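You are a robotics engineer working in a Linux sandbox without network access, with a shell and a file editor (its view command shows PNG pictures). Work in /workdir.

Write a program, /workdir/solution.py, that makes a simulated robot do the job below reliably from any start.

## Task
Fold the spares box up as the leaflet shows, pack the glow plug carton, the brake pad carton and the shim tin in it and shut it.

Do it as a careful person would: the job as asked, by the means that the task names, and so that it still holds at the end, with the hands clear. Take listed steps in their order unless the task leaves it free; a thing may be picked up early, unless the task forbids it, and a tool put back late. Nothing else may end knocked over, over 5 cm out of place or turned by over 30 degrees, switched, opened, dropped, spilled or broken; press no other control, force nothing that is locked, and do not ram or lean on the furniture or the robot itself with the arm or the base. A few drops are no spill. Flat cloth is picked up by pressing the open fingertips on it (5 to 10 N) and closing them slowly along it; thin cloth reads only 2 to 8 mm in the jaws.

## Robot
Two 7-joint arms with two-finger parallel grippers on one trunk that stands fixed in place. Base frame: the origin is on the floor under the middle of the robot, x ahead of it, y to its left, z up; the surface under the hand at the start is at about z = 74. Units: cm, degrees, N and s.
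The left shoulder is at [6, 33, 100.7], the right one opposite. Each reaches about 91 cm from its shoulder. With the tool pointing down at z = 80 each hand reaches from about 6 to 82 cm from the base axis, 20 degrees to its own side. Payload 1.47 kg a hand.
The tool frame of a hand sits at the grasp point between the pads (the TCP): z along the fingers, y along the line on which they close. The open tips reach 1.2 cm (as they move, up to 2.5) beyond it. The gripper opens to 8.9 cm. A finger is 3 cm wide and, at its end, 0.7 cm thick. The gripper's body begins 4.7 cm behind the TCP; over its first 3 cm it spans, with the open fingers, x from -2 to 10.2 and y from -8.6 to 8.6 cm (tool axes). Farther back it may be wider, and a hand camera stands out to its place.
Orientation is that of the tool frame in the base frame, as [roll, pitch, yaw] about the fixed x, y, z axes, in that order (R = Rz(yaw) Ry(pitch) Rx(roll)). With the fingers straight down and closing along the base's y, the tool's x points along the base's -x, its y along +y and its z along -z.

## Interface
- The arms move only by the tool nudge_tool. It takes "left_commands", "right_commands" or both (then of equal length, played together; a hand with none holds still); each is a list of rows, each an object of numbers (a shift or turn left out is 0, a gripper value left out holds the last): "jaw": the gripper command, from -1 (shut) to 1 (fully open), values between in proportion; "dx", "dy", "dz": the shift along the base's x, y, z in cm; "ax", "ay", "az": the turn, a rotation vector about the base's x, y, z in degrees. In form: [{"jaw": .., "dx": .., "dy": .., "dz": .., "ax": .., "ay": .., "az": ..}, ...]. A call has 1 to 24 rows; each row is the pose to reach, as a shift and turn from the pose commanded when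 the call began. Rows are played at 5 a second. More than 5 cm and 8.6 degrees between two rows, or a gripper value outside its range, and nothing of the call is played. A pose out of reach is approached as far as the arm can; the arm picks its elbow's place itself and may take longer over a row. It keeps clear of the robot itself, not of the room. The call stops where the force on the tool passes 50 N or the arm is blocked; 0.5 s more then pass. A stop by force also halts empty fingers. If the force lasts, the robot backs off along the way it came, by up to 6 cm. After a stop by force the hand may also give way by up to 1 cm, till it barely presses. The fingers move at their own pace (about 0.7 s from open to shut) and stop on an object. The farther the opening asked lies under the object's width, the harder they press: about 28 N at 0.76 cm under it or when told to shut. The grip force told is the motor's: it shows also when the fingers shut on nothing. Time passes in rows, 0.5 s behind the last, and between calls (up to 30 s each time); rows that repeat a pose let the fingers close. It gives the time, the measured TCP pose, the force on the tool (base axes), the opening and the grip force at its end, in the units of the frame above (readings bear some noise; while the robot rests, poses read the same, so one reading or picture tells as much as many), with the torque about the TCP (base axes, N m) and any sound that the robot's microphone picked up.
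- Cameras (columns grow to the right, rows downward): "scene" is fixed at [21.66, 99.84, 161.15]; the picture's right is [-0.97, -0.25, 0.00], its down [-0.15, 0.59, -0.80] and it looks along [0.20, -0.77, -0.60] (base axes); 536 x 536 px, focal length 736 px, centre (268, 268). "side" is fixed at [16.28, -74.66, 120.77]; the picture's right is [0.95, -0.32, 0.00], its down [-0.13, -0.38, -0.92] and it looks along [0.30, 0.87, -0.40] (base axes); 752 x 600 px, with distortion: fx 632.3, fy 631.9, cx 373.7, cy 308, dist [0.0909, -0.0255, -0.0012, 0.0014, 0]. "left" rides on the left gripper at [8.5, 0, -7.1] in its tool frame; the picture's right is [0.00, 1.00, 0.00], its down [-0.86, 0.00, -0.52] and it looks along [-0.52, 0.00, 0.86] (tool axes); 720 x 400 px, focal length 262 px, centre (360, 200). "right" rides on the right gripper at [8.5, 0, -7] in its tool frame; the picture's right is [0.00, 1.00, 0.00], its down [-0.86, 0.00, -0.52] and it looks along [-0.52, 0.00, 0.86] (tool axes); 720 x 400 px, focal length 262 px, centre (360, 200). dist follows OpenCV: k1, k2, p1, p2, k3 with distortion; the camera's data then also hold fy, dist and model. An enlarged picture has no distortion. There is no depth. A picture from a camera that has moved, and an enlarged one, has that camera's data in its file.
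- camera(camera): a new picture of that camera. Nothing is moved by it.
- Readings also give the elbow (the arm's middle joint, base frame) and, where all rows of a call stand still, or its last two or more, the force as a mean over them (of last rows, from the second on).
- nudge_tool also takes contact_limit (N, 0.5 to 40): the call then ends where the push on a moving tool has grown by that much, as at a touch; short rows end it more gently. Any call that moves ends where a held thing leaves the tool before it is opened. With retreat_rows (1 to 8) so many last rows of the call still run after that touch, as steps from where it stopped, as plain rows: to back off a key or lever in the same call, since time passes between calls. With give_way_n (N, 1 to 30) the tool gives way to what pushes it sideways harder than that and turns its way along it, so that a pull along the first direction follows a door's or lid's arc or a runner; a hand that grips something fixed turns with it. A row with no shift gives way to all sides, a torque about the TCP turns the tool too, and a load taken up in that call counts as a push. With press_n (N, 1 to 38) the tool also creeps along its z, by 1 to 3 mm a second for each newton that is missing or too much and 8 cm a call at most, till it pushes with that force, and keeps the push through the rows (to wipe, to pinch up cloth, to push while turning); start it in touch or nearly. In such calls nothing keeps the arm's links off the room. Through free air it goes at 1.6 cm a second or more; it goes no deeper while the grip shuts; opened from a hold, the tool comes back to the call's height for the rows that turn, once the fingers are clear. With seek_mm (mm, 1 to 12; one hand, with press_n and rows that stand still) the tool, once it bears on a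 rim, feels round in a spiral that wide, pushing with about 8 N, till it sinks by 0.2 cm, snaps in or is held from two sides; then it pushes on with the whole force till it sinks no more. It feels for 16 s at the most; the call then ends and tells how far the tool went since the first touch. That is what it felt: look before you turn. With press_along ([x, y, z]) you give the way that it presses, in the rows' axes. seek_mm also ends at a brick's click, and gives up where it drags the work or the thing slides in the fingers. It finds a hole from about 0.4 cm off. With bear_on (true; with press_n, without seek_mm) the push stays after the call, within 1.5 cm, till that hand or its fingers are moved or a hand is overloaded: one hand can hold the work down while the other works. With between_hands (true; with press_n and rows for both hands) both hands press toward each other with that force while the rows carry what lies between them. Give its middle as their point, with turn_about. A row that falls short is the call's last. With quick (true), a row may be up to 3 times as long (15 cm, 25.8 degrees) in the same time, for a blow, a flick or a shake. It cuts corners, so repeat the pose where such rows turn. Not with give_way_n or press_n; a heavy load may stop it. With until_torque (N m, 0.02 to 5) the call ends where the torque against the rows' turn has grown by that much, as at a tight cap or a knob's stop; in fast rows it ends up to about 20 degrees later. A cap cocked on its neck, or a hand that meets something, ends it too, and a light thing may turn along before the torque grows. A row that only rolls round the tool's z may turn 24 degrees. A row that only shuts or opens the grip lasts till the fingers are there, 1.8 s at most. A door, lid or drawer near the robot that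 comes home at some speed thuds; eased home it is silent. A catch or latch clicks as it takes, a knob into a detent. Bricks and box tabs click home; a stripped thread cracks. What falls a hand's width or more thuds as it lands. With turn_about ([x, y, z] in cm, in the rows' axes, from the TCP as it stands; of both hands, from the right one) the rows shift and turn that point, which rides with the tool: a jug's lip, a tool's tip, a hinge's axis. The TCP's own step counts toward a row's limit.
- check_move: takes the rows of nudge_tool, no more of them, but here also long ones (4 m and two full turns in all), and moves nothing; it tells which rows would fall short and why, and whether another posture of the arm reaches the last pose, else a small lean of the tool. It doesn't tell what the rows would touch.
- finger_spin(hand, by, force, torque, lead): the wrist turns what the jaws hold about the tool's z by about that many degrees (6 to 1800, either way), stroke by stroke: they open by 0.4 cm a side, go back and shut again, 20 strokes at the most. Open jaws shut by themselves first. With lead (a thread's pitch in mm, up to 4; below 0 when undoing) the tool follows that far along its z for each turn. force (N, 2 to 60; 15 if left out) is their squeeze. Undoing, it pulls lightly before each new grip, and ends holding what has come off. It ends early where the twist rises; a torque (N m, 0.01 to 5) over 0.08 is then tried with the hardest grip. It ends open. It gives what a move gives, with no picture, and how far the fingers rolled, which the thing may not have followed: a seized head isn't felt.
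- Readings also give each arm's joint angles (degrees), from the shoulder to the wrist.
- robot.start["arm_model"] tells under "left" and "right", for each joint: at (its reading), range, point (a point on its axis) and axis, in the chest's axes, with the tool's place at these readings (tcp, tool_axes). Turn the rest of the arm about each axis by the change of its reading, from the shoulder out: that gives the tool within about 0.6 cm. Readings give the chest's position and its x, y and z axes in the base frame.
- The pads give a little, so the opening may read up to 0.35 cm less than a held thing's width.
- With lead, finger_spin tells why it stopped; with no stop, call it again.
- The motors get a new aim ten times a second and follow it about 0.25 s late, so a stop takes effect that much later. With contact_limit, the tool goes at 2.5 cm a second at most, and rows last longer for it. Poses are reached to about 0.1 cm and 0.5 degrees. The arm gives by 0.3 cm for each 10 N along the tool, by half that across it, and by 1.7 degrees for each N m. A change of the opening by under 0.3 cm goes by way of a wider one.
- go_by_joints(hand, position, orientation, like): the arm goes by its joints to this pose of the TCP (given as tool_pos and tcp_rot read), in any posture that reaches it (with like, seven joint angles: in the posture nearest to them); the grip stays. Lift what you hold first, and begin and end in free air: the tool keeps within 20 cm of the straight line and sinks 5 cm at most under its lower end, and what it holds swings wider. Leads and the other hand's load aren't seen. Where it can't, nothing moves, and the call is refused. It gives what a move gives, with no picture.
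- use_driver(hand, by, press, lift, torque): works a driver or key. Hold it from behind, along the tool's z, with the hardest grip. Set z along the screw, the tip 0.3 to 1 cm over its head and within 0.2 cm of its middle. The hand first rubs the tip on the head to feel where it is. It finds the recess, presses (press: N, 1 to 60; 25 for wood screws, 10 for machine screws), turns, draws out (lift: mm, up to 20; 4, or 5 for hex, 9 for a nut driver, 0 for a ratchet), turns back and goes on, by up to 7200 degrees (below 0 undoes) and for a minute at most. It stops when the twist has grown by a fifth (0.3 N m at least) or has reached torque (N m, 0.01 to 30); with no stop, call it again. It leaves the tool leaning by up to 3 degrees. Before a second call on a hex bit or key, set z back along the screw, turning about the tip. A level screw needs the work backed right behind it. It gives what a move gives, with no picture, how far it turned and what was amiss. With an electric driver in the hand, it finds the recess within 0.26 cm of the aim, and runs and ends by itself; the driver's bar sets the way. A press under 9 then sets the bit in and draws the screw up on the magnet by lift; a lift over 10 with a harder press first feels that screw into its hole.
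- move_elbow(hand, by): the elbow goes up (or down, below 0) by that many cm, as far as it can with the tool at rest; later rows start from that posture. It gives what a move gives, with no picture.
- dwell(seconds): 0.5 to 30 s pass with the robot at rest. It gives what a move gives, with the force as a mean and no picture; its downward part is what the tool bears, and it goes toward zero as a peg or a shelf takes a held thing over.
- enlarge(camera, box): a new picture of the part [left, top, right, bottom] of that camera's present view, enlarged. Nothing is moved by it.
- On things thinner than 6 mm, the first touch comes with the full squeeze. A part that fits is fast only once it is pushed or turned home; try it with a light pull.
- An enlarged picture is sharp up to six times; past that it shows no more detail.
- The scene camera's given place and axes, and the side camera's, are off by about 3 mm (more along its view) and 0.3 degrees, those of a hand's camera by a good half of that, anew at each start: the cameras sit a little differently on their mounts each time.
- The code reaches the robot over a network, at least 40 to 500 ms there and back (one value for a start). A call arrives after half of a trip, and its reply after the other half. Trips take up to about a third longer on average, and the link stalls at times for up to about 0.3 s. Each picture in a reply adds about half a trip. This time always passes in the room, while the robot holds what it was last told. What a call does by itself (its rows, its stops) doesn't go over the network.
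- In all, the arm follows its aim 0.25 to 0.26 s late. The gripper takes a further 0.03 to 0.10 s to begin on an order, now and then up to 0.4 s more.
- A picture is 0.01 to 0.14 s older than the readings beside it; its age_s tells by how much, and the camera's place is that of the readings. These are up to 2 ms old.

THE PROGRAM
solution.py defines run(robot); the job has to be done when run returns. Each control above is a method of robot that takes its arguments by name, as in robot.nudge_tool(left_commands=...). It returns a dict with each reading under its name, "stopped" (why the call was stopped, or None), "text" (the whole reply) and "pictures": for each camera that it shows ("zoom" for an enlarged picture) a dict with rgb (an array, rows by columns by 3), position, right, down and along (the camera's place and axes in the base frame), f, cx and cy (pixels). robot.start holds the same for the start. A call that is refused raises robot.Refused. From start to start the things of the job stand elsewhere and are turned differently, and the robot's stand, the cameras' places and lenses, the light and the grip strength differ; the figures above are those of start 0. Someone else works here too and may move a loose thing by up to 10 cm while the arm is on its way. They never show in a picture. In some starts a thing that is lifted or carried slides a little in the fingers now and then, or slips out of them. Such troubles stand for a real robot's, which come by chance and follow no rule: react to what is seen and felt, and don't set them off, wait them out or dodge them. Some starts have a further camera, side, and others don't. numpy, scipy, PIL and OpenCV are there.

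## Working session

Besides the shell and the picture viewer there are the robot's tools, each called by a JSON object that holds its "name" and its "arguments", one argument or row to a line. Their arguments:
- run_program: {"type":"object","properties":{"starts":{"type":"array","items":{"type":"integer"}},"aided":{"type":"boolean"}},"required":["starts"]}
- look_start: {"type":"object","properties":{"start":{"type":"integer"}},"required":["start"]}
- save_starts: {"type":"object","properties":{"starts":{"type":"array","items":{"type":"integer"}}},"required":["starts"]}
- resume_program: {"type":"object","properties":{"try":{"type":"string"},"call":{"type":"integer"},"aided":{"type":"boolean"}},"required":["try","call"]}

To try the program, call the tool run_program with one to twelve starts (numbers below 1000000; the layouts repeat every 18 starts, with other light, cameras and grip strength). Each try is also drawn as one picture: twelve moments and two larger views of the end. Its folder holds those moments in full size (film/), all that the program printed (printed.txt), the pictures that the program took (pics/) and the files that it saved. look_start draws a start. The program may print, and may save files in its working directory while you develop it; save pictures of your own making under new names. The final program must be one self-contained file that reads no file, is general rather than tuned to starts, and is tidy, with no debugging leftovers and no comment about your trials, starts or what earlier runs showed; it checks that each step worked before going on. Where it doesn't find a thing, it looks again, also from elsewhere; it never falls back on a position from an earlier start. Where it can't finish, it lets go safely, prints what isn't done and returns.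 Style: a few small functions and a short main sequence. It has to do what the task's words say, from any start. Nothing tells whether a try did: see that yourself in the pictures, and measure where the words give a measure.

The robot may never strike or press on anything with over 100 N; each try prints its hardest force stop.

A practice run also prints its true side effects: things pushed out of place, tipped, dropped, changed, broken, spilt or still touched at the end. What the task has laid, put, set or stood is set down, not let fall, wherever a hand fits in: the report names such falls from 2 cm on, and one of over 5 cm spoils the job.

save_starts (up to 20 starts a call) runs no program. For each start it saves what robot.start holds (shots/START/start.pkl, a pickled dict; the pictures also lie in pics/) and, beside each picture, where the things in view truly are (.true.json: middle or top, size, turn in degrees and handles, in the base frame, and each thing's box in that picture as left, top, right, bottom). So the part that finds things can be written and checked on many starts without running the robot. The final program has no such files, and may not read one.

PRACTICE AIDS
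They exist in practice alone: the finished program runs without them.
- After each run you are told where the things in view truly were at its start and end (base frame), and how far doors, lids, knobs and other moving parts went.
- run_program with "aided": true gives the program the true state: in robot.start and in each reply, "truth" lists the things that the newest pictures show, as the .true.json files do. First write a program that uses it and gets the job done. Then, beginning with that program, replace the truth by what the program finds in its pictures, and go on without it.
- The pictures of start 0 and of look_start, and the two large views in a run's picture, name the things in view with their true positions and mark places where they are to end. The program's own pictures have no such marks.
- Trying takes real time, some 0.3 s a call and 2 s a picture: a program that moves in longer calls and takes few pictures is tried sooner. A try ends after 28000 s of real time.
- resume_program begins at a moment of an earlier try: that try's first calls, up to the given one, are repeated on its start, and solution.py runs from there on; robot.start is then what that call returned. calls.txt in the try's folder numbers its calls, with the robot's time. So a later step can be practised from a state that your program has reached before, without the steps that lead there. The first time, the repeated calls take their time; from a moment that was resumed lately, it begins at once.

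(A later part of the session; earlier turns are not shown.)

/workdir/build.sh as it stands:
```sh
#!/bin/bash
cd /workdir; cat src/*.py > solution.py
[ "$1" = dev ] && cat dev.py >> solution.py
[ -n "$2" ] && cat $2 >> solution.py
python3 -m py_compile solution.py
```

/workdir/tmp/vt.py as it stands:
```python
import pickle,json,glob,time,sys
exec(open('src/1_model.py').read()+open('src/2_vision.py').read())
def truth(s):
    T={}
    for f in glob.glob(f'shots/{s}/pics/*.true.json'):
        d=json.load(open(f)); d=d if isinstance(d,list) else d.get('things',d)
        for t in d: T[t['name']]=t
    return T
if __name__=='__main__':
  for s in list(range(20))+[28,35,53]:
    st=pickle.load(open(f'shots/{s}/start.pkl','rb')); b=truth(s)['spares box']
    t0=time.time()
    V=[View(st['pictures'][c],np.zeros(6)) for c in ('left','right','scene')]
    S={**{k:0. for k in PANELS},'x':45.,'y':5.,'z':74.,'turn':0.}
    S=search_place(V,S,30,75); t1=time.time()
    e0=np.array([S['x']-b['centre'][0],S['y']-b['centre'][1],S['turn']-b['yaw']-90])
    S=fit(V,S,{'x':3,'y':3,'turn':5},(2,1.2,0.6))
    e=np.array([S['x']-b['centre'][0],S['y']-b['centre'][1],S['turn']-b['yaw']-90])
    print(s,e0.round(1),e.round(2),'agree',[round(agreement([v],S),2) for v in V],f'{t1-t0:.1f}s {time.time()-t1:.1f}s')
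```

```bash
cd /workdir && cat src/7_pack.py src/8_main.py dev.py
```

```text
# ---------------------------------------------------------------- packing

SPARES = {"glow plug carton": (5.2, 3.2), "brake pad carton": (5.6, 3.6), "shim tin": (4.1, 4.1)}
SLOTS = {"glow plug carton": ((-1.5, -4), (-2.4, -3.3)), "brake pad carton": ((-1.3, 4), (-2.3, 3.3)), "shim tin": ((3.2, 0),)}
HEIGHT = 1.8


def painted(view, name):
    """The pixels that have this spare's colour."""
    r, g, b = np.moveaxis(np.log(view.rgb + 6), 2, 0)
    bright = view.rgb.max(2) > np.percentile(view.rgb.max(2), 60)
    red, blue = r - g - np.median((r - g)[bright]), b - g - np.median((b - g)[bright])
    rule = {"glow plug carton": (red > 0.3) & (blue > -0.1), "brake pad carton": (red < -0.25) & (blue < -0.55 * red - 0.02),
            "shim tin": (red < -0.2) & (blue > -0.55 * red + 0.1)}
    return rule[name].astype(np.uint8)


def footprint(name, place):
    """The corners of a spare that stands at (x, y, turn)."""
    length, width = SPARES[name]
    if name == "shim tin":
        corners = [(length / 2 * cos(a), length / 2 * sin(a), 0) for a in range(0, 360, 20)]
    else:
        corners = np.array([(1, 1, 0), (1, -1, 0), (-1, -1, 0), (-1, 1, 0)]) * (length / 2, width / 2, 0)
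    return corners @ spin(UP * place[2]).T + (place[0], place[1], TABLE)


def spot_spare(view, name, near):
    """Where the patch of this spare's colour and size lies that is nearest to `near`; None if there is none."""
    mask = cv2.morphologyEx(cv2.morphologyEx(painted(view, name), cv2.MORPH_OPEN, np.ones((2, 2))), cv2.MORPH_CLOSE, np.ones((9, 9)))
    places = []
    for contour in cv2.findContours(mask, cv2.RETR_EXTERNAL, cv2.CHAIN_APPROX_NONE)[0]:
        flat = view.on_level(contour[:, 0], TABLE + 1.3)[:, :2].astype(np.float32)
        middle, sides, turn = cv2.minAreaRect(flat)
        if 5 < cv2.contourArea(cv2.convexHull(flat)) < 42 and 1.6 < min(sides) and max(sides) < 9 and np.hypot(*(middle - near[:2])) < 48:
            places.append(np.array([*middle, turn if sides[0] > sides[1] else turn + 90]))
    return min(places, key=lambda place: np.hypot(*(place - near)[:2]), default=None)


def fit_spare(view, name, place):
    """Fit the spare's shape to what differs from the ground around it."""
    def shape(place, grow=0):
        base = footprint(name, place)
        base += grow * unit(base - base.mean(0))
        hull = cv2.convexHull(view.project(np.r_[base, base + HEIGHT * UP]).astype(np.float32))
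        return cv2.fillConvexPoly(np.zeros(view.tint.shape, np.uint8), np.round(hull * 16).astype(np.int32), 1, cv2.LINE_8, 4) > 0

    hue = np.log(view.rgb[..., ::2] + 6) - np.log(view.rgb[..., 1:2] + 6)
    ground = np.median(hue[shape(place, 2.2) & ~shape(place, 1)], axis=0)
    score = np.clip(np.linalg.norm(hue - ground, axis=2) / 0.06 - 2, -1, 0.4) * view.clear
    score[painted(view, name) > 0] = 1
    for size in (0.4, 0.2, 0.1, 0.05):
        steps = np.r_[np.zeros((1, 3)), np.diag([size, size, 20 * size]), -np.diag([size, size, 20 * size])]
        for _ in range(4):
            place = max(place + steps, key=lambda trial: score[shape(trial)].sum())
    return place


def spot_spares(box):
    """The places of the spares that show in the box's last pictures, each from the camera most nearly above it."""
    found = {}
    for name in SPARES:
        seen = [(place, view) for view in box.views if (place := spot_spare(view, name, box.point((0, 0, 0)))) is not None]
        if seen:
            place, view = min(seen, key=lambda p: np.hypot(*(p[0] - p[1].eye)[:2]) + np.hypot(*(p[0] - box.point((0, 0, 0)))[:2]))
            found[name] = fit_spare(view, name, place)
    return found


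def room_at(point, spares):
    """How far a point of the table is from the nearest of these spares."""
    return min((-cv2.pointPolygonTest(footprint(name, place)[:, :2].astype(np.float32), tuple(map(float, point[:2])), True)
                for name, place in spares.items()), default=99)


def packed(box, place):
    u, v, _ = box.local(np.array([*place[:2], TABLE]))
    return abs(u) < 5.5 and abs(v) < 6.3


def park(box, h):
    y = SIDE[h] * max(42, SIDE[h] * box.state["y"] + 28)
    return np.array([33, y, TABLE + 28, 135 * SIDE[h], 0, 0, OPEN])


def grasp_pose(h, point, yaw, gap, lean=0.0):
    """The fingertips at `point`, the hand leaning about the line on which they close."""
    tilt = spin(UP * yaw) @ (0, lean, 0)
    return np.array([*(point + spin(tilt) @ UP * tip_length(gap)), yaw, *tilt[:2], gap])


def plan_grasp(box, h, name, place, others):
    """The way to take a spare with most room for the fingers and least lean: (which of its slots, yaw, lean)."""
    def cost(plan):
        k, yaw, lean = plan
        ends = [(*place[:2], TABLE) + spin(UP * yaw) @ (x, y * (SPARES[name][k] / 2 + 1.6), 0) for x in (-1, 1) for y in (-1, 1)]
        wall = min(max(abs(box.local(end)[:2]) - (8.5, 7.8)) for end in ends)
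        room = min(wall, *[room_at(end, others) for end in ends])
        far = stretch(h, grasp_pose(h, (*place[:2], TABLE + 8), yaw, 0, lean))
        return 9 * max(1.2 - room, 0) + 3 * max(far - 67, 0) + abs(lean) / 5 + k + abs(yaw - 110 * SIDE[h]) / 100

    turns = [(0, a) for a in range(0, 180, 15)] if name == "shim tin" else [(0, place[2] + 90), (1, place[2])]
    return min(((k, nearest(yaw, 130 * SIDE[h], 180), lean) for k, yaw in turns for lean in range(-24, 25, 6)), key=cost)


def pack_spare(arms, box, name, spares):
    """Take one spare from the table and set it down in the tray."""
    place, others = spares[name], {k: p for k, p in spares.items() if k != name}
    h = "left" if place[1] > 0 else "right"
    arms.travel({OTHER[h]: park(box, OTHER[h])}, over=24)
    for over in (24, 0, 0, 0):
        k, yaw, lean = plan_grasp(box, h, name, place, others)
        width = SPARES[name][k]
        arms.travel({h: grasp_pose(h, (*place[:2], TABLE + 7), yaw, width + 2.2, lean)}, over=over)
        view, before = box.view(h), place
        place = spot_spare(view, name, np.array([*place[:2], TABLE]))
        if place is None:
            raise Failed(f"the {name} is no longer there")
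        place = fit_spare(view, name, place)
        if np.hypot(*(place - before)[:2]) < 1.2:
            break
    yaw = yaw if name == "shim tin" else nearest(place[2], yaw, 90)
    low = TABLE + 0.35 + 1.55 * abs(sin(lean))
    arms.move(h, grasp_pose(h, (*place[:2], TABLE + 3), yaw, width + 2.2, lean))
    arms.move(h, grasp_pose(h, (*place[:2], low), yaw, width + 2.2, lean), contact_limit=6, step=0.5)
    if abs(arms.jaw(h, 0) - width) > 0.5:
        raise Failed(f"the {name} is not in the jaws")
    low = arms.measured(h)[0][2] - tip_length(width) * cos(lean)

    def over_slot(w):
        point = box.point((*SLOTS[name][k], low - TABLE + 0.3 + w))
        return shifted(grasp_pose(h, point, box.state["turn"] + 90 * SIDE[h], width, lean), gap=0)

    lifted = shifted(arms.pose[h], UP * 6.3)
    if arms.move(h, lifted, over_slot(6), step=2.5, carrying=True) or arms.width(h) < width - 1:
        raise Failed(f"the {name} slipped from the jaws")
    arms.move(h, over_slot(-0.5), contact_limit=4, step=0.5, carrying=True)
    arms.jaw(h, width + 0.9)
    arms.lift_off(h, 8)


def pack(arms, box):
    for _ in range(8):
        box.survey(LID_FOLDS)
        spares = spot_spares(box)
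        todo = [name for name in SPARES if name not in spares or not packed(box, spares[name])]
        if not todo:
            return
        pack_spare(arms, box, todo[0], spares)
    raise Failed("not all is packed")


# ---------------------------------------------------------------- the job

def clear_spot(box, h, spares):
    """The place along a side wall at which the finger has most room beside the blank."""
    return max((2, 0.5, 3.5, -1, -2.5), key=lambda u: min(room_at(box.point((u, SIDE[h] * 13.5, 0)), spares), 2.2))


def run(robot):
    arms = Arms(robot)
    box = Box(arms)
    find_blank(arms, box)
    spares = spot_spares(box)
    first = "right" if box.point((-20, 0, 0))[1] > 0 else "left"
    second = OTHER[first]
    for h in (first, second):
        u = clear_spot(box, h, spares)
        hold_down(arms, box, OTHER[h], u - 1)
        raise_side(arms, box, h, u)
        if h == second:
            fold_ears(arms, box, h)
        arms.lift_off(OTHER[h])
    hold_down(arms, box, second, 3.4)
    fold_ears(arms, box, first)
    lock_front(arms, box, first)
    arms.lift_off(second)
    raise_back(arms, box)
    pack(arms, box)
    crease_wings(arms, box)
    box.survey(LID_FOLDS, {"left wing": range(0, 91, 15)}, {"right wing": range(0, 91, 15)})
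    lower_lid(arms, box)
    box.survey({"back": (80, 90), "lid": range(40, 81, 5)})
    h = "right" if box.point((-20, 0, 0))[1] > 0 else "left"
    tuck_flap(arms, box, h)
    box.survey({"lid": range(60, 91, 5), "flap": (0, 30, 60, 90)})
    print(press_lid(arms, box, h))
    box.survey({"lid": range(60, 91, 5), "flap": (0, 30, 60, 90)})

# ======== development wrapper ========
import sys, pickle, time, traceback
np.set_printoptions(precision=2, suppress=True, linewidth=200)
SHORT={'left side':'LS','right side':'RS','left front ear':'LF','right front ear':'RF','left back ear':'LB','right back ear':'RB','front wall':'FW','wall top':'WT','inner wall':'IW','back wall':'BW','lid':'LID','left lid wing':'LW','right lid wing':'RW','lid flap':'FL'}
MINE={'left side':'LS','right side':'RS','left front ear':'LF','right front ear':'RF','left back ear':'LB','right back ear':'RB','front':'FW','top':'WT','inner':'IW','back':'BW','lid':'LID','left wing':'LW','right wing':'RW','flap':'FL'}
class DEV: T={}; last={}; box=None; n=0; looks=0; log=open('log.txt','w'); lastbox=None; pics=[]; t=0
def L(*a,show=False):
    print(*a,file=DEV.log,flush=True)
    if show: print(*a)
def where():
    f=sys._getframe(2); names=[]
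    while f:
        if f.f_code.co_name not in ('play','move','nudge','jaw','press','lift_off','travel','call','wait','both','_call','_play','<lambda>','<listcomp>','attempt','_look','survey'): names.append(f'{f.f_code.co_name}:{f.f_lineno}')
        f=f.f_back
    return names[0]
def truth_note(r):
    for t in r.get('truth',[]): DEV.T[t['name']]=t
    now={v:DEV.T['spares box '+k]['now'] for k,v in SHORT.items() if 'spares box '+k in DEV.T}
    ch={k:v for k,v in now.items() if abs(v-DEV.last.get(k,0))>1.4}; DEV.last.update(ch)
    s=' '.join(f'{k}={v:.0f}' for k,v in ch.items())
    b=DEV.T.get('spares box')
    if b:
        k=(b['centre'][0],b['centre'][1],b['yaw']+90,b['tilt'])
        if DEV.lastbox is None or np.abs(np.subtract(k,DEV.lastbox)*[1,1,.15,.15]).max()>0.19: s+=f' box{k}'; DEV.lastbox=k
    return s
class Spy:
    def __init__(s,robot): s.r=robot; s.start=robot.start; s.Refused=robot.Refused; truth_note(robot.start)
    def __getattr__(s,name):
        def f(**k):
            DEV.n+=1; r=getattr(s.r,name)(**k); DEV.t=r.get('time_s',DEV.t)
            if name=='camera':
                for t in r.get('truth',[]): DEV.T[t['name']]=t
            return r
        return f
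def balls(p):
    half=p[6]/2
    H=np.array([(0,half+.5,0.8,1.6),(0,-half-.5,0.8,1.6),(0,3.6+half*.75,-4,1.7),(0,-3.6-half*.75,-4,1.7),(0,2.7,-6.8,2.6),(0,-2.7,-6.8,2.6),(0,2.2,-11,3),(0,-2.2,-11,3),(-4.2,0,-10,2.3),(8.6,0,-8,2.2),(5.5,0,-11.5,1),(0,0,-18,4.3),(0,0,-25,5)])
    return p[:3]+H[:,:3]@orientation(p).T,H[:,3]
_rows=Arms.rows
def rows_(s,ways,step):
    R=_rows(s,ways,step); gap=99; far=0; near=99
    for row in R:
        P={**s.pose,**dict(zip(ways,row))}
        (a,ra),(b,rb)=balls(P['left']),balls(P['right'])
        gap=min(gap,(np.linalg.norm(a[:,None]-b,axis=2)-ra[:,None]-rb).min()); far=max(far,*[stretch(h,P[h]) for h in ways])
    DEV.warn=(f' GAP{gap:.1f}' if gap<1 else '')+(f' FAR{far:.0f}' if far>69 else '')
    return R
Arms.rows=rows_
_call=Arms.call
def call_(s,name,**k):
    w=where() if False else None
    _call(s,name,**k); r=s.reading; B=DEV.box; out=[]
    f=sys._getframe(1)
    while f.f_code.co_name in ('play','move','nudge','jaw','press','lift_off','travel','wait','both','survey'): f=f.f_back
    for h in HANDS:
        F=B.local(s.force(h)+B.point((0,0,0)))
        if h+'_commands' in k or (np.linalg.norm(F)>2.5 and F[2]<25):
            p,R=s.measured(h); t=B.local(p+R[:,2]*tip_length(s.width(h)))
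            out.append(f'{h[0]}({t[0]:.1f},{t[1]:.1f},{t[2]:.1f})'+(f'F({F[0]:.0f},{F[1]:.0f},{F[2]:.0f})' if np.linalg.norm(F)>2 else '')+(f'w{s.width(h):.2f}' if abs(s.width(h)-s.pose[h][6])>0.15 else ''))
    extra=[l[:150] for l in r['text'].split('\n') if 'heard' in l or 'short by' in l or 'blocked' in l]
    st=r['stopped'] or ''
    L(DEV.n,f'{f.f_code.co_name}',*out,truth_note(r),getattr(DEV,'warn',''),('STOP:'+st[11:75]) if st else '',*extra); DEV.warn=''
Arms.call=call_
_view=Box.view
def view_(s,camera,picture=None):
    picture=picture or s.arms.robot.camera(camera=camera)['pictures'][camera]
    v=_view(s,camera,picture); v.rec=(camera,picture,[x for h in HANDS if h!=camera for x in s.arms.spheres(h)]); DEV.pics.append(v.rec); return v
Box.view=view_
def compare(s,names):
    b=DEV.T.get('spares box'); S=s.state
    now={v:DEV.T['spares box '+k]['now'] for k,v in SHORT.items() if 'spares box '+k in DEV.T}
    e=f"err({S['x']-b['centre'][0]:.2f},{S['y']-b['centre'][1]:.2f},{S['turn']-b['yaw']-90:.1f})" if b else f"at({S['x']:.1f},{S['y']:.1f},{S['turn']:.0f})"
    return e+' '+' '.join(f"{MINE[k]}={S[k]:.0f}"+(f"/{now[MINE[k]]:.0f}" if MINE[k] in now else '') for k in names)
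_look=Box.look
def look_(s,cameras=HANDS,*folds):
    before=dict(s.state); DEV.pics=[]; t0=time.process_time(); DEV.looks+=1
    try: return _look(s,cameras,*folds)
    finally:
        pickle.dump(dict(pics=DEV.pics,before=before,after=s.state,folds=folds,fix=s.fix,truth=dict(DEV.T)),open(f'look{DEV.looks:02d}.pkl','wb'))
        L(DEV.n,f'LOOK{DEV.looks}',compare(s,[k for c in folds for k in c]),'agree',[round(float(agreement([v],s.state)),2) for v in s.views],f'{time.process_time()-t0:.1f}s')
Box.look=look_
_init=Box.__init__
def init_(s,arms): _init(s,arms); DEV.box=s
Box.__init__=init_
def spy(name,after):
    g=globals()[name]
    def f(*a,**k):
        r=g(*a,**k); after(r,*a); return r
    globals()[name]=f
def item_err(name,p):
    t=DEV.T.get(name)
    return f"{name[:4]} {p}"+(f" err({p[0]-t['centre'][0]:.2f},{p[1]-t['centre'][1]:.2f},{nearest(p[2]-t['yaw'],0,180):.0f})" if t else '')
spy('find_blank',lambda r,a,b:L(DEV.n,'BLANK',compare(b,[]),f"z{b.state['z']:.2f}",b.fix['left'],b.fix['right']))
spy('ear_angle',lambda r,b,v,e:L('  ear',e,r))
spy('fit_spare',lambda r,v,n,p:L('  fit',item_err(n,r),'from',p))
spy('plan_grasp',lambda r,*a:L('  plan',r))
def mark(name):
    g=globals()[name]
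    def f(*a,**k):
        pickle.dump(dict(state=DEV.box.state,fix=DEV.box.fix,pose=DEV.box.arms.pose,unsure=DEV.box.arms.unsure),open(f'mark{DEV.n:03d}_{name}.pkl','wb'))
        L(f'== {name} {[x for x in a if isinstance(x,(str,int,float))]} call {DEV.n} t={DEV.t}'); return g(*a,**k)
    globals()[name]=f
for _n in ('hold_down','raise_side','fold_ears','lock_front','raise_back','pack','pack_spare','crease_wings','lower_lid','tuck_flap','press_lid'): mark(_n)
def restore(robot,d):
    arms=Arms(robot); box=Box(arms); box.state=d['state']; box.fix={k:np.array(v) for k,v in d['fix'].items()}
    arms.pose={k:np.array(v) for k,v in d['pose'].items()}; arms.unsure=set(d['unsure']); return arms,box
_run=run
def run(robot):
    t0=time.time()
    try: (globals().get('experiment') or _run)(Spy(robot))
    except Exception: L(traceback.format_exc()[-700:],show=True)
    L(f'END real {time.time()-t0:.0f}s',' '.join(f'{k}={v:.0f}' for k,v in DEV.last.items()),show=True)
```

View /workdir/start0/pics/000_scene.png

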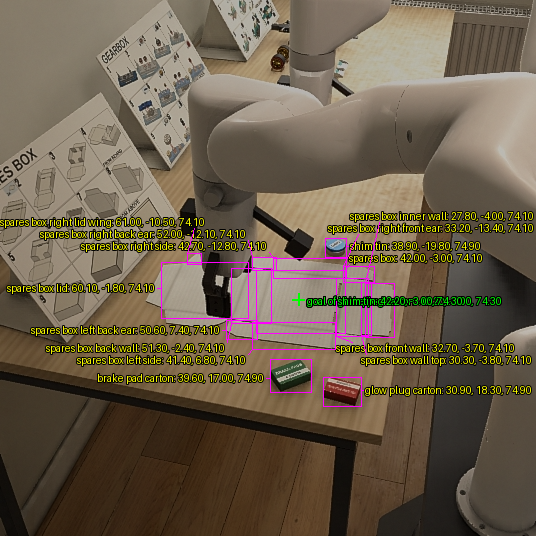

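```bash
cd /workdir && ./build.sh dev && cat tmp/vt5.py && ls runs | tail -5 && ls tmp | head -80
```

```text
import glob
exec(''.join(open(f).read() for f in sorted(glob.glob('src/*.py'))))
exec('import pickle,json\ndef truth'+open('tmp/vt.py').read().split("if __name__")[0].split('def truth')[1])
for s in list(range(20))+[28,35,53]:
    st=pickle.load(open(f'shots/{s}/start.pkl','rb')); T=truth(s); b=T['spares box']; out=[]
    for c in HANDS:
        v=View(st['pictures'][c],np.zeros(6))
        for n in SPARES:
            p=spot_spare(v,n,np.array(b['centre'])); t=T.get(n)
            px=v.project(np.array(t['centre'])) if t else (-1,-1); vis=15<px[0]<705 and 15<px[1]<385
            if p is None: out.append(f'{c[0]}-{n[:2]} '+('MISS' if vis else '-')); continue
            p=fit_spare(v,n,p); e=p[:2]-t['centre'][:2]
            out.append(f"{c[0]}-{n[:2]} {np.hypot(*e):.1f}"+(f"/{nearest(p[2]-t['yaw'],0,180):.0f}" if n[0]!='s' else '')+('' if vis else '*'))
    print(s,*out,sep='  ')
039_start0
040_start0
041_start0
042_start0
043_start0
a.png
b.png
chroma.py
lay.py
m.png
m2.png
scene0.png
scene1.png
side0.png
side1.png
vt.py
vt2.py
vt3.py
vt4.py
vt5.py
```

{"name": "run_program", "arguments": {
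  "starts": [0],
  "aided": true
}}

```text
start 0: the program ran to its end; ended at 323 s after 166 calls; force stops 1, the hardest at 55 N; side effects: none; picture: runs/045_start0/film.png
truly, at the start (base frame, cm): spares box middle [42.0, -3.0, 74.1], turned -86.0 degrees; glow plug carton middle [30.9, 18.3, 74.9], turned -6.0 degrees; spares box inside top [42.2, -3.0, 74.3], turned -86.0 degrees; brake pad carton middle [39.6, 17.0, 74.9], turned -138.0 degrees; shim tin middle [38.9, -19.8, 74.9], turned -121.0 degrees; spares box right side middle [42.7, -12.8, 74.1], turned to 0.0 degrees (shut 90.0, open 0.0); spares box right back ear middle [52.0, -12.1, 74.1], turned to 0.0 degrees (shut 90.0, open 0.0); spares box right front ear middle [33.2, -13.4, 74.1], turned to -0.0 degrees (shut 90.0, open 0.0); spares box back wall middle [51.3, -2.4, 74.1], turned to -0.0 degrees (shut 90.0, open 0.0); spares box front wall middle [32.7, -3.7, 74.1], turned to -0.0 degrees (shut 90.0, open 0.0); spares box wall top middle [30.3, -3.8, 74.1], turned to -0.0 degrees (shut 90.0, open 0.0); spares box right lid wing middle [61.0, -10.5, 74.1], turned to 0.0 degrees (shut 90.0, open 0.0); spares box inner wall middle [27.8, -4.0, 74.1], turned to 0.0 degrees (shut 90.0, open 0.0); spares box lid middle [60.1, -1.8, 74.1], turned to 0.0 degrees (shut 90.0, open 0.0); spares box left side middle [41.4, 6.8, 74.1], turned to 0.0 degrees (shut 90.0, open 0.0); spares box left back ear middle [50.6, 7.4, 74.1], turned to 0.0 degrees (shut 90.0, open 0.0)
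truly, at the end (base frame, cm): spares box middle [42.1, -3.1, 74.1], turned -88.0 degrees; glow plug carton middle [30.9, 18.3, 74.9], turned -6.0 degrees; spares box inside top [42.3, -3.1, 74.3], turned -88.0 degrees; brake pad carton middle [39.6, 17.0, 74.9], turned -138.0 degrees; shim tin middle [38.9, -19.8, 74.9], turned -121.0 degrees; spares box left side middle [41.8, 4.6, 76.3], turned to 89.0 degrees (shut 90.0, open 0.0); spares box right side middle [42.4, -10.8, 76.3], turned to 89.0 degrees (shut 90.0, open 0.0); spares box left back ear middle [48.7, 2.4, 76.3], turned to 89.9 degrees (shut 90.0, open 0.0); spares box right back ear middle [49.2, -8.1, 76.3], turned to 89.1 degrees (shut 90.0, open 0.0); spares box wall top middle [35.3, -3.4, 78.5], turned to 87.9 degrees (shut 90.0, open 0.0); spares box left front ear middle [35.1, 1.6, 76.3], turned to 89.5 degrees (shut 90.0, open 0.0); spares box right front ear middle [35.5, -8.4, 76.3], turned to 89.5 degrees (shut 90.0, open 0.0); spares box inner wall middle [35.6, -3.4, 76.4], turned to 91.1 degrees (shut 90.0, open 0.0); spares box front wall middle [34.9, -3.4, 76.3], turned to 89.3 degrees (shut 90.0, open 0.0); spares box back wall middle [51.4, -2.7, 74.2], turned to 0.1 degrees (shut 90.0, open 0.0); spares box left lid wing middle [60.1, 6.5, 74.2], turned to -0.0 degrees (shut 90.0, open 0.0)
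truly, parts that move: spares box right side turns from 90 (shut) to 0 (open) degrees: 0 at the start, 0 to 145.6 on the way, 89 at the end; spares box right back ear turns from 90 (shut) to 0 (open) degrees: 0 at the start, -26.8 to 164.7 on the way, 89.1 at the end; spares box right front ear turns from 90 (shut) to 0 (open) degrees: -0 at the start, -26.9 to 161.5 on the way, 89.5 at the end; spares box back wall turns from 90 (shut) to 0 (open) degrees: -0 at the start, -0 to 0.8 on the way, 0.1 at the end; spares box front wall turns from 90 (shut) to 0 (open) degrees: -0 at the start, -0.2 to 90.7 on the way, 89.3 at the end; spares box wall top turns from 90 (shut) to 0 (open) degrees: -0 at the start, -0 to 97.1 on the way, 87.9 at the end; spares box right lid wing turns from 90 (shut) to 0 (open) degrees: 0 at the start, 0 to 0 on the way, 0 at the end; spares box inner wall turns from 90 (shut) to 0 (open) degrees: 0 at the start, 0 to 110.1 on the way, 91.1 at the end
^^
  File "solution.py", line 764, in raise_back
    arms.travel({grip: pinch(8, 3), h: under(18, 8)}, over=11)
    ~~~~~~~~~~~^^^^^^^^^^^^^^^^^^^^^^^^^^^^^^^^^^^^^^^^^^^^^^^
  File "solution.py", line 410, in travel
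    self.play({h: [raised(self.pose[h]), raised(goal), goal] for h, goal in goals.items()})
    ~~~~~~~~~^^^^^^^^^^^^^^^^^^^^^^^^^^^^^^^^^^^^^^^^^^^^^^^^^^^^^^^^^^^^^^^^^^^^^^^^^^^^^^
  File "solution.py", line 378, in play
    raise Failed(stopped or "a place is out of reach")
<run_path>.Failed: stopped in row 7 (right hand): the force on the tool passed its limit at 55 N (the readings are from after the stop) (hand on the other arm); the commanded pose is now the measured one

END real 612s LS=88 LF=90 LB=90 RS=89 RF=90 RB=89 WT=88 IW=91 FW=91
```

```bash
cd /workdir && cat runs/045_start0/log.txt | cut -c1-200
```

```text
1 find_blank l(4.0,10.4,20.5) r(4.0,-10.5,20.4)   
4 find_blank l(8.1,13.0,15.1) r(8.2,-13.0,14.9)   
6 BLANK err(-0.04,0.01,-0.0)  z74.07 [ 0.06  0.07  0.04 -0.11 -0.09  0.  ] [-0.26 -0.29  0.28  0.14 -0.03 -0.14]
  fit glow [ 30.84  18.61 142.11] err(-0.06,0.31,-32) from [ 32.24  18.41 114.11]
  fit brak [39.51 17.05 41.68] err(-0.09,0.05,-0) from [39.96 16.6  41.68]
  fit shim [ 38.75 -20.    85.07] err(-0.15,-0.20,26) from [ 38.9  -20.    94.07]
== hold_down ['right', 1] call 6 t=13.8
7 hold_down l(3.1,17.0,10.1)w0.01 r(3.0,-17.0,10.0)w0.00   
8 hold_down l(6.0,14.0,8.9)w8.87 r(1.2,-2.5,6.9)   
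10 LOOK1 err(-0.05,-0.03,-0.0)  agree [1.07, 1.01] 0.2s
11 hold_down r(1.2,-2.7,2.3)   
12 hold_down r(1.1,-2.7,1.0)   STOP:row 5 (right hand): the force on the tool changed by as much as 
13 hold_down r(1.1,-2.7,1.0)F(-5,-3,17)   
14 hold_down r(1.1,-2.6,1.0)F(-8,-3,32)   
15 hold_down r(1.1,-2.7,1.0)F(-3,-0,31)   
17 LOOK2 err(-0.07,-0.06,-0.0)  agree [1.04, 1.02] 0.2s
== raise_side ['left', 2] call 17 t=28.1
18 lift_edge l(2.0,13.1,2.4)w0.00   
19 lift_edge l(2.1,13.3,0.6)   
20 lift_edge l(2.0,13.2,-0.0)   STOP:row 5 (left hand): the force on the tool changed by as much as w
21 lift_edge l(2.0,13.2,-0.1)F(-1,3,3)   
22 lift_edge l(2.0,12.5,-0.0)F(0,8,4)   
23 lift_edge l(1.9,12.5,-0.1)F(-1,16,8)   
24 lift_edge l(2.0,11.2,2.8)F(-2,13,6) LS=43 box(42.2, -3.0, 4.0, 0)  
25 lift_edge l(2.0,13.6,3.3) LS=17  
26 raise_side l(2.0,13.4,3.4)   
27 overfold_side l(2.0,5.4,2.2)F(-2,2,8) LS=139 LF=-8 LB=-8  
28 overfold_side l(2.0,5.3,2.0)F(-3,5,12) LS=143 LF=-18 LB=-18  
29 overfold_side l(2.0,5.2,1.9)F(-3,4,12) LS=145 LF=-25 LB=-25  
30 overfold_side l(2.1,5.2,1.9)F(-2,3,11) LF=-28 LB=-28  
31 overfold_side l(1.9,10.6,6.7) LS=87 LF=-13 LB=-13  
32 look_over_side l(-3.3,5.4,15.4)w8.90   GAP1.0 
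34 LOOK3 err(-0.09,-0.03,-0.1) LS=86/87 agree [0.98, 0.93] 0.2s
35 run r(0.3,-2.9,2.8)  box(42.0, -3.2, 4.0, 0)  
== hold_down ['left', 1] call 35 t=68.7
36 hold_down l(3.1,17.0,9.9)w0.00 r(2.9,-17.2,10.1)   
37 hold_down l(1.0,2.8,7.0) r(6.0,-14.1,9.0)w8.89   
39 LOOK4 err(-0.10,0.06,-0.2)  agree [0.92, 0.97] 0.2s
40 hold_down l(1.0,2.6,2.3)   
41 hold_down l(1.0,2.7,1.0)   STOP:row 5 (left hand): the force on the tool changed by as much as w
42 hold_down l(1.1,2.6,1.0)F(-5,4,17)   
43 hold_down l(1.1,2.6,1.0)F(-7,5,31)   
44 hold_down l(1.1,2.6,1.0)F(-3,0,31)   
46 LOOK5 err(-0.09,-0.00,-0.2)  agree [0.95, 0.97] 0.2s
== raise_side ['right', 2] call 46 t=82.1
47 lift_edge r(2.0,-13.2,2.6)w0.00   
48 lift_edge r(1.9,-13.2,0.7)   
49 lift_edge r(1.9,-13.2,-0.1)   STOP:row 6 (right hand): the force on the tool changed by as much as 
50 lift_edge r(2.0,-13.2,-0.1)F(-0,-1,4)   
51 lift_edge r(2.0,-12.6,-0.1)F(-1,-6,3)   
52 lift_edge r(2.0,-12.5,-0.1)F(-4,-14,10)   
53 lift_edge r(2.1,-12.5,-0.1)F(-2,-18,10)   
54 lift_edge r(2.1,-11.0,3.0)F(-1,-12,7) RS=47  
55 lift_edge r(2.0,-13.7,3.4) RS=19  
56 raise_side r(2.0,-13.6,3.4)   
57 overfold_side r(2.1,-5.5,2.2)F(-4,-4,8) RS=138 RF=-6 RB=-6 box(42.2, -3.1, 4.0, 0)  
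58 overfold_side r(2.1,-5.3,2.0)F(-3,-5,10) RS=142 RF=-16 RB=-16  
59 overfold_side r(2.1,-5.3,1.9)F(0,-4,11) RS=144 RF=-21 RB=-20  
60 overfold_side r(2.1,-5.2,1.9)F(1,-4,10) RS=146 RF=-27 RB=-27  
61 overfold_side r(2.1,-10.7,6.8) RS=87 RF=-12 RB=-12  
62 look_over_side r(-3.1,-5.3,15.5)w8.90   GAP0.9 
64 LOOK6 err(-0.12,0.07,0.0) RS=87/87 agree [0.77, 0.95] 0.3s
== fold_ears ['right'] call 64 t=123.5
65 pinch_ear r(10.6,-13.9,6.8)w5.50   GAP0.3 
66 pinch_ear r(7.2,-7.2,1.3) RS=89 RB=114  
67 pinch_ear r(5.0,-7.2,1.3)w1.23 RB=165  
68 pinch_ear RB=163  
69 pinch_ear r(9.3,-7.3,6.8)w5.43 RS=86 RB=89  
70 pinch_ear r(-10.2,-14.0,6.8)   
71 pinch_ear r(-7.0,-7.2,1.5) RS=90 RF=113  
72 pinch_ear r(-4.8,-7.2,1.5)w1.42 RF=162  
73 pinch_ear   
74 pinch_ear r(-9.4,-7.5,7.0)w5.45 RS=87 RF=90  
75 look_over_side r(-2.9,-5.7,15.6)w8.88   GAP0.8 
77 LOOK7 err(-0.09,0.04,0.1) RS=87/87 agree [0.92, 0.94] 0.3s
  ear right back ear 90
  ear right front ear 90
78 run l(0.4,3.2,2.6)   GAP1.0 
== hold_down ['right', 3.4] call 78 t=151.1
79 hold_down l(3.0,16.8,10.1) r(3.1,-17.0,9.9)w0.00   
80 hold_down l(5.8,13.8,8.9)w8.89 r(3.5,-2.8,7.0)   
82 LOOK8 err(-0.14,-0.00,-0.0)  agree [0.72, 0.91] 0.2s
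83 hold_down r(3.5,-2.7,2.1)   
84 hold_down r(3.4,-2.6,1.0)   STOP:row 5 (right hand): the force on the tool changed by as much as 
85 hold_down r(3.5,-2.6,1.0)F(-6,-2,16)  box(42.1, -2.9, 4.0, 0)  
86 hold_down r(3.5,-2.6,1.0)F(-9,-3,32)   
87 hold_down r(3.5,-2.6,1.0)F(-3,1,31)   
89 LOOK9 err(-0.05,-0.05,0.0)  agree [0.7, 0.92] 0.2s
== fold_ears ['left'] call 89 t=164.9
90 pinch_ear l(10.0,13.8,6.9)w5.52   
91 pinch_ear l(6.9,7.0,1.4) LS=91 LB=116  
92 pinch_ear l(4.8,7.0,1.3)F(2,2,1)w1.30 LS=96 LB=168  GAP1.0 
93 pinch_ear l(4.7,7.0,1.3)F(0,2,1) LS=94 LB=165  
94 pinch_ear l(9.2,7.1,6.8)w5.48 LS=87 LB=90  
95 pinch_ear l(-10.4,13.6,7.0)   
96 pinch_ear l(-7.1,7.1,1.4) LF=111  
97 pinch_ear l(-5.0,7.1,1.2)F(-2,2,-0)w1.22 LS=92 LF=165  
98 pinch_ear LF=162  
99 pinch_ear l(-9.6,7.5,7.0)w5.53 LS=87 LF=88  
100 look_over_side l(-3.1,5.3,15.4)w8.86   
102 LOOK10 err(-0.06,0.01,0.1) LS=86/87 agree [0.99, 1.06] 0.3s
  ear left back ear 90
  ear left front ear 90
== lock_front ['left'] call 102 t=188.7
103 lift_edge l(-17.6,0.0,2.5)w0.00   
104 lift_edge l(-17.6,0.0,0.6)   
105 lift_edge l(-17.5,-0.2,-0.1)   STOP:row 6 (left hand): the force on the tool changed by as much as w
106 lift_edge l(-17.5,-0.1,-0.1)   
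107 lift_edge l(-16.8,-0.2,-0.1)F(-3,2,6)   
108 lift_edge l(-16.7,-0.2,-0.1)F(-7,3,6)   
109 lift_edge l(-16.7,-0.2,-0.1)F(-9,1,4)   
110 lift_edge l(-13.7,-0.1,3.8)F(-9,6,11) WT=11 IW=57 box(42.5, -2.9, 3.0, 0)  
111 lift_edge l(-18.0,-0.2,4.3) WT=2 IW=25  
113 LOOK11 err(0.01,-0.03,0.2) IW=27/25 agree [1.04, 1.02] 0.3s
114 stand_front l(-18.9,0.0,4.4)   
115 stand_front l(-18.9,0.0,0.2)   
116 stand_front l(-12.1,-0.1,1.7)F(-5,-0,1) FW=41 WT=7 IW=30  GAP-0.1 
117 stand_front l(-8.7,-0.0,3.1)F(-3,1,1) LF=90 FW=91 WT=4 IW=26  GAP-0.1 
118 stand_front l(-8.7,-0.0,3.1)F(-4,1,1)   
119 stand_front l(-14.5,-0.1,4.4) LF=88 FW=50  
120 roll_front l(-14.4,-0.0,4.8)   
121 roll_front l(-6.6,0.0,6.2)F(-3,0,0) LF=90 FW=91 WT=7 IW=31  
122 roll_front l(-3.9,-0.2,3.0)F(2,1,5) RS=88 FW=87 WT=83 IW=53  
123 roll_front l(-3.9,-0.2,2.9)F(2,0,5) WT=86  
124 roll_front l(-8.8,-0.0,8.5) LF=88 RF=89 FW=52 WT=48 IW=28  
125 pinch_front l(-8.7,-0.3,3.6)w6.02   
126 pinch_front l(-5.7,-0.2,3.2)F(-2,0,4)w3.21 LF=90 RF=90 FW=91 WT=75 IW=40  GAP0.9 
127 pinch_front l(-6.2,-0.2,2.3)w2.23 LS=90 RS=90 FW=89 WT=96 IW=51  STOP:row 3 (left hand): the held thing left the tool; the commanded p
128 pinch_front l(-6.1,-0.2,2.1)F(-3,-0,6) LF=92 RF=92 FW=91  
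129 pinch_front l(-6.4,-0.2,2.0)F(5,-6,-2)w1.85 LF=90 RF=90 FW=88 IW=63  
130 pinch_front l(-6.4,-0.1,2.0)F(5,-5,-6)w1.85   
131 pinch_front l(-6.5,-0.1,2.1)F(4,-4,-7)w1.85 WT=94  
132 pinch_front l(-6.5,-0.1,2.1)F(5,-5,-7)w1.78 IW=65  
133 pinch_front l(-6.5,-0.1,2.2)F(5,-4,-8)w1.71 WT=89 IW=72  
134 pinch_front l(-6.9,0.0,2.4)F(2,-6,-8)w0.96 FW=90 WT=70 IW=110  
135 pinch_front l(-6.9,0.0,2.4)w2.95 IW=108  
136 pinch_front l(-6.7,-0.1,8.3)   
137 press_front l(-6.6,-0.1,6.4)w0.00   
138 press_front l(-6.7,-0.0,4.7)   STOP:row 7 (left hand): the force on the tool changed by as much as w
139 press_front l(-6.6,-0.0,4.7)F(-6,9,21) RS=88 WT=69  
140 press_front l(-6.7,-0.1,7.1) LS=88 LF=88 RF=88 FW=52 WT=53 IW=64  
141 press_front l(-6.9,0.0,5.9)   
142 press_front l(-6.7,0.1,4.6) LS=89 WT=56 IW=66  STOP:row 7 (left hand): the force on the tool changed by as much as w
143 press_front l(-6.5,0.0,4.4)F(-5,8,21) RS=90 LF=93 RF=94 FW=55 WT=54 IW=69  
144 press_front l(-6.6,0.0,6.7) LS=88 RS=87 LF=88 RF=90 FW=52 IW=64  
145 lock_front l(-8.4,9.1,16.4)w8.90   
147 LOOK12 err(0.04,0.02,-0.2) FW=55/52 WT=20/54 IW=99/64 agree [0.99, 1.04] 0.3s
148 lock_front l(-15.3,-0.0,5.0)w0.01   
149 roll_front l(-14.3,0.0,4.9)   
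150 roll_front l(-6.4,0.1,6.0)   
151 roll_front l(-4.0,0.1,2.6) FW=46  
152 roll_front   
153 roll_front l(-8.6,0.2,8.5)   
154 pinch_front l(-8.4,-0.2,3.9)w6.07   
155 pinch_front l(-5.7,0.1,3.0)F(-3,-0,1)w3.21 LF=90 FW=90 WT=56 IW=65  GAP0.9 
156 pinch_front l(-6.3,0.1,2.2)F(-3,0,-0)w2.19 FW=88 WT=70 IW=82  STOP:row 3 (left hand): the held thing left the tool; the commanded p
157 pinch_front l(-6.2,0.0,2.0)F(-4,2,4) RF=92 FW=91  
158 pinch_front l(-6.9,0.0,2.0)F(-2,-1,0)w0.92 RF=90 IW=110  
159 pinch_front l(-6.8,0.0,2.1)w2.93 WT=72 IW=107  
160 pinch_front l(-6.8,0.1,8.0)   
161 press_front l(-6.8,-0.0,5.8)w0.00 WT=74  
162 press_front l(-6.8,-0.1,4.6) RS=89 WT=82 IW=97  STOP:row 7 (left hand): the force on the tool changed by as much as w heard: click, click
163 press_front l(-6.6,-0.1,4.5)F(-4,9,21) WT=88 IW=91  
164 press_front l(-6.7,-0.4,6.8)   
165 run r(2.2,-2.9,2.4)  box(42.1, -3.1, 2.0, 0)  
== raise_back [] call 165 t=320.8
166 raise_back l(0.1,5.9,8.5) r(0.2,-3.0,9.3)w1.53   GAP-2.4 STOP:row 7 (right hand): the force on the tool passed its limit at 55
^^
  File "solution.py", line 764, in raise_back
    arms.travel({grip: pinch(8, 3), h: under(18, 8)}, over=11)
    ~~~~~~~~~~~^^^^^^^^^^^^^^^^^^^^^^^^^^^^^^^^^^^^^^^^^^^^^^^
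  File "solution.py", line 410, in travel
    self.play({h: [raised(self.pose[h]), raised(goal), goal] for h, goal in goals.items()})
    ~~~~~~~~~^^^^^^^^^^^^^^^^^^^^^^^^^^^^^^^^^^^^^^^^^^^^^^^^^^^^^^^^^^^^^^^^^^^^^^^^^^^^^^
  File "solution.py", line 378, in play
    raise Failed(stopped or "a place is out of reach")
<run_path>.Failed: stopped in row 7 (right hand): the force on the tool passed its limit at 55 N (the readings are from after the stop) (hand on the other arm); the commanded pose is now the measured 

END real 612s LS=88 LF=90 LB=90 RS=89 RF=90 RB=89 WT=88 IW=91 FW=91
```

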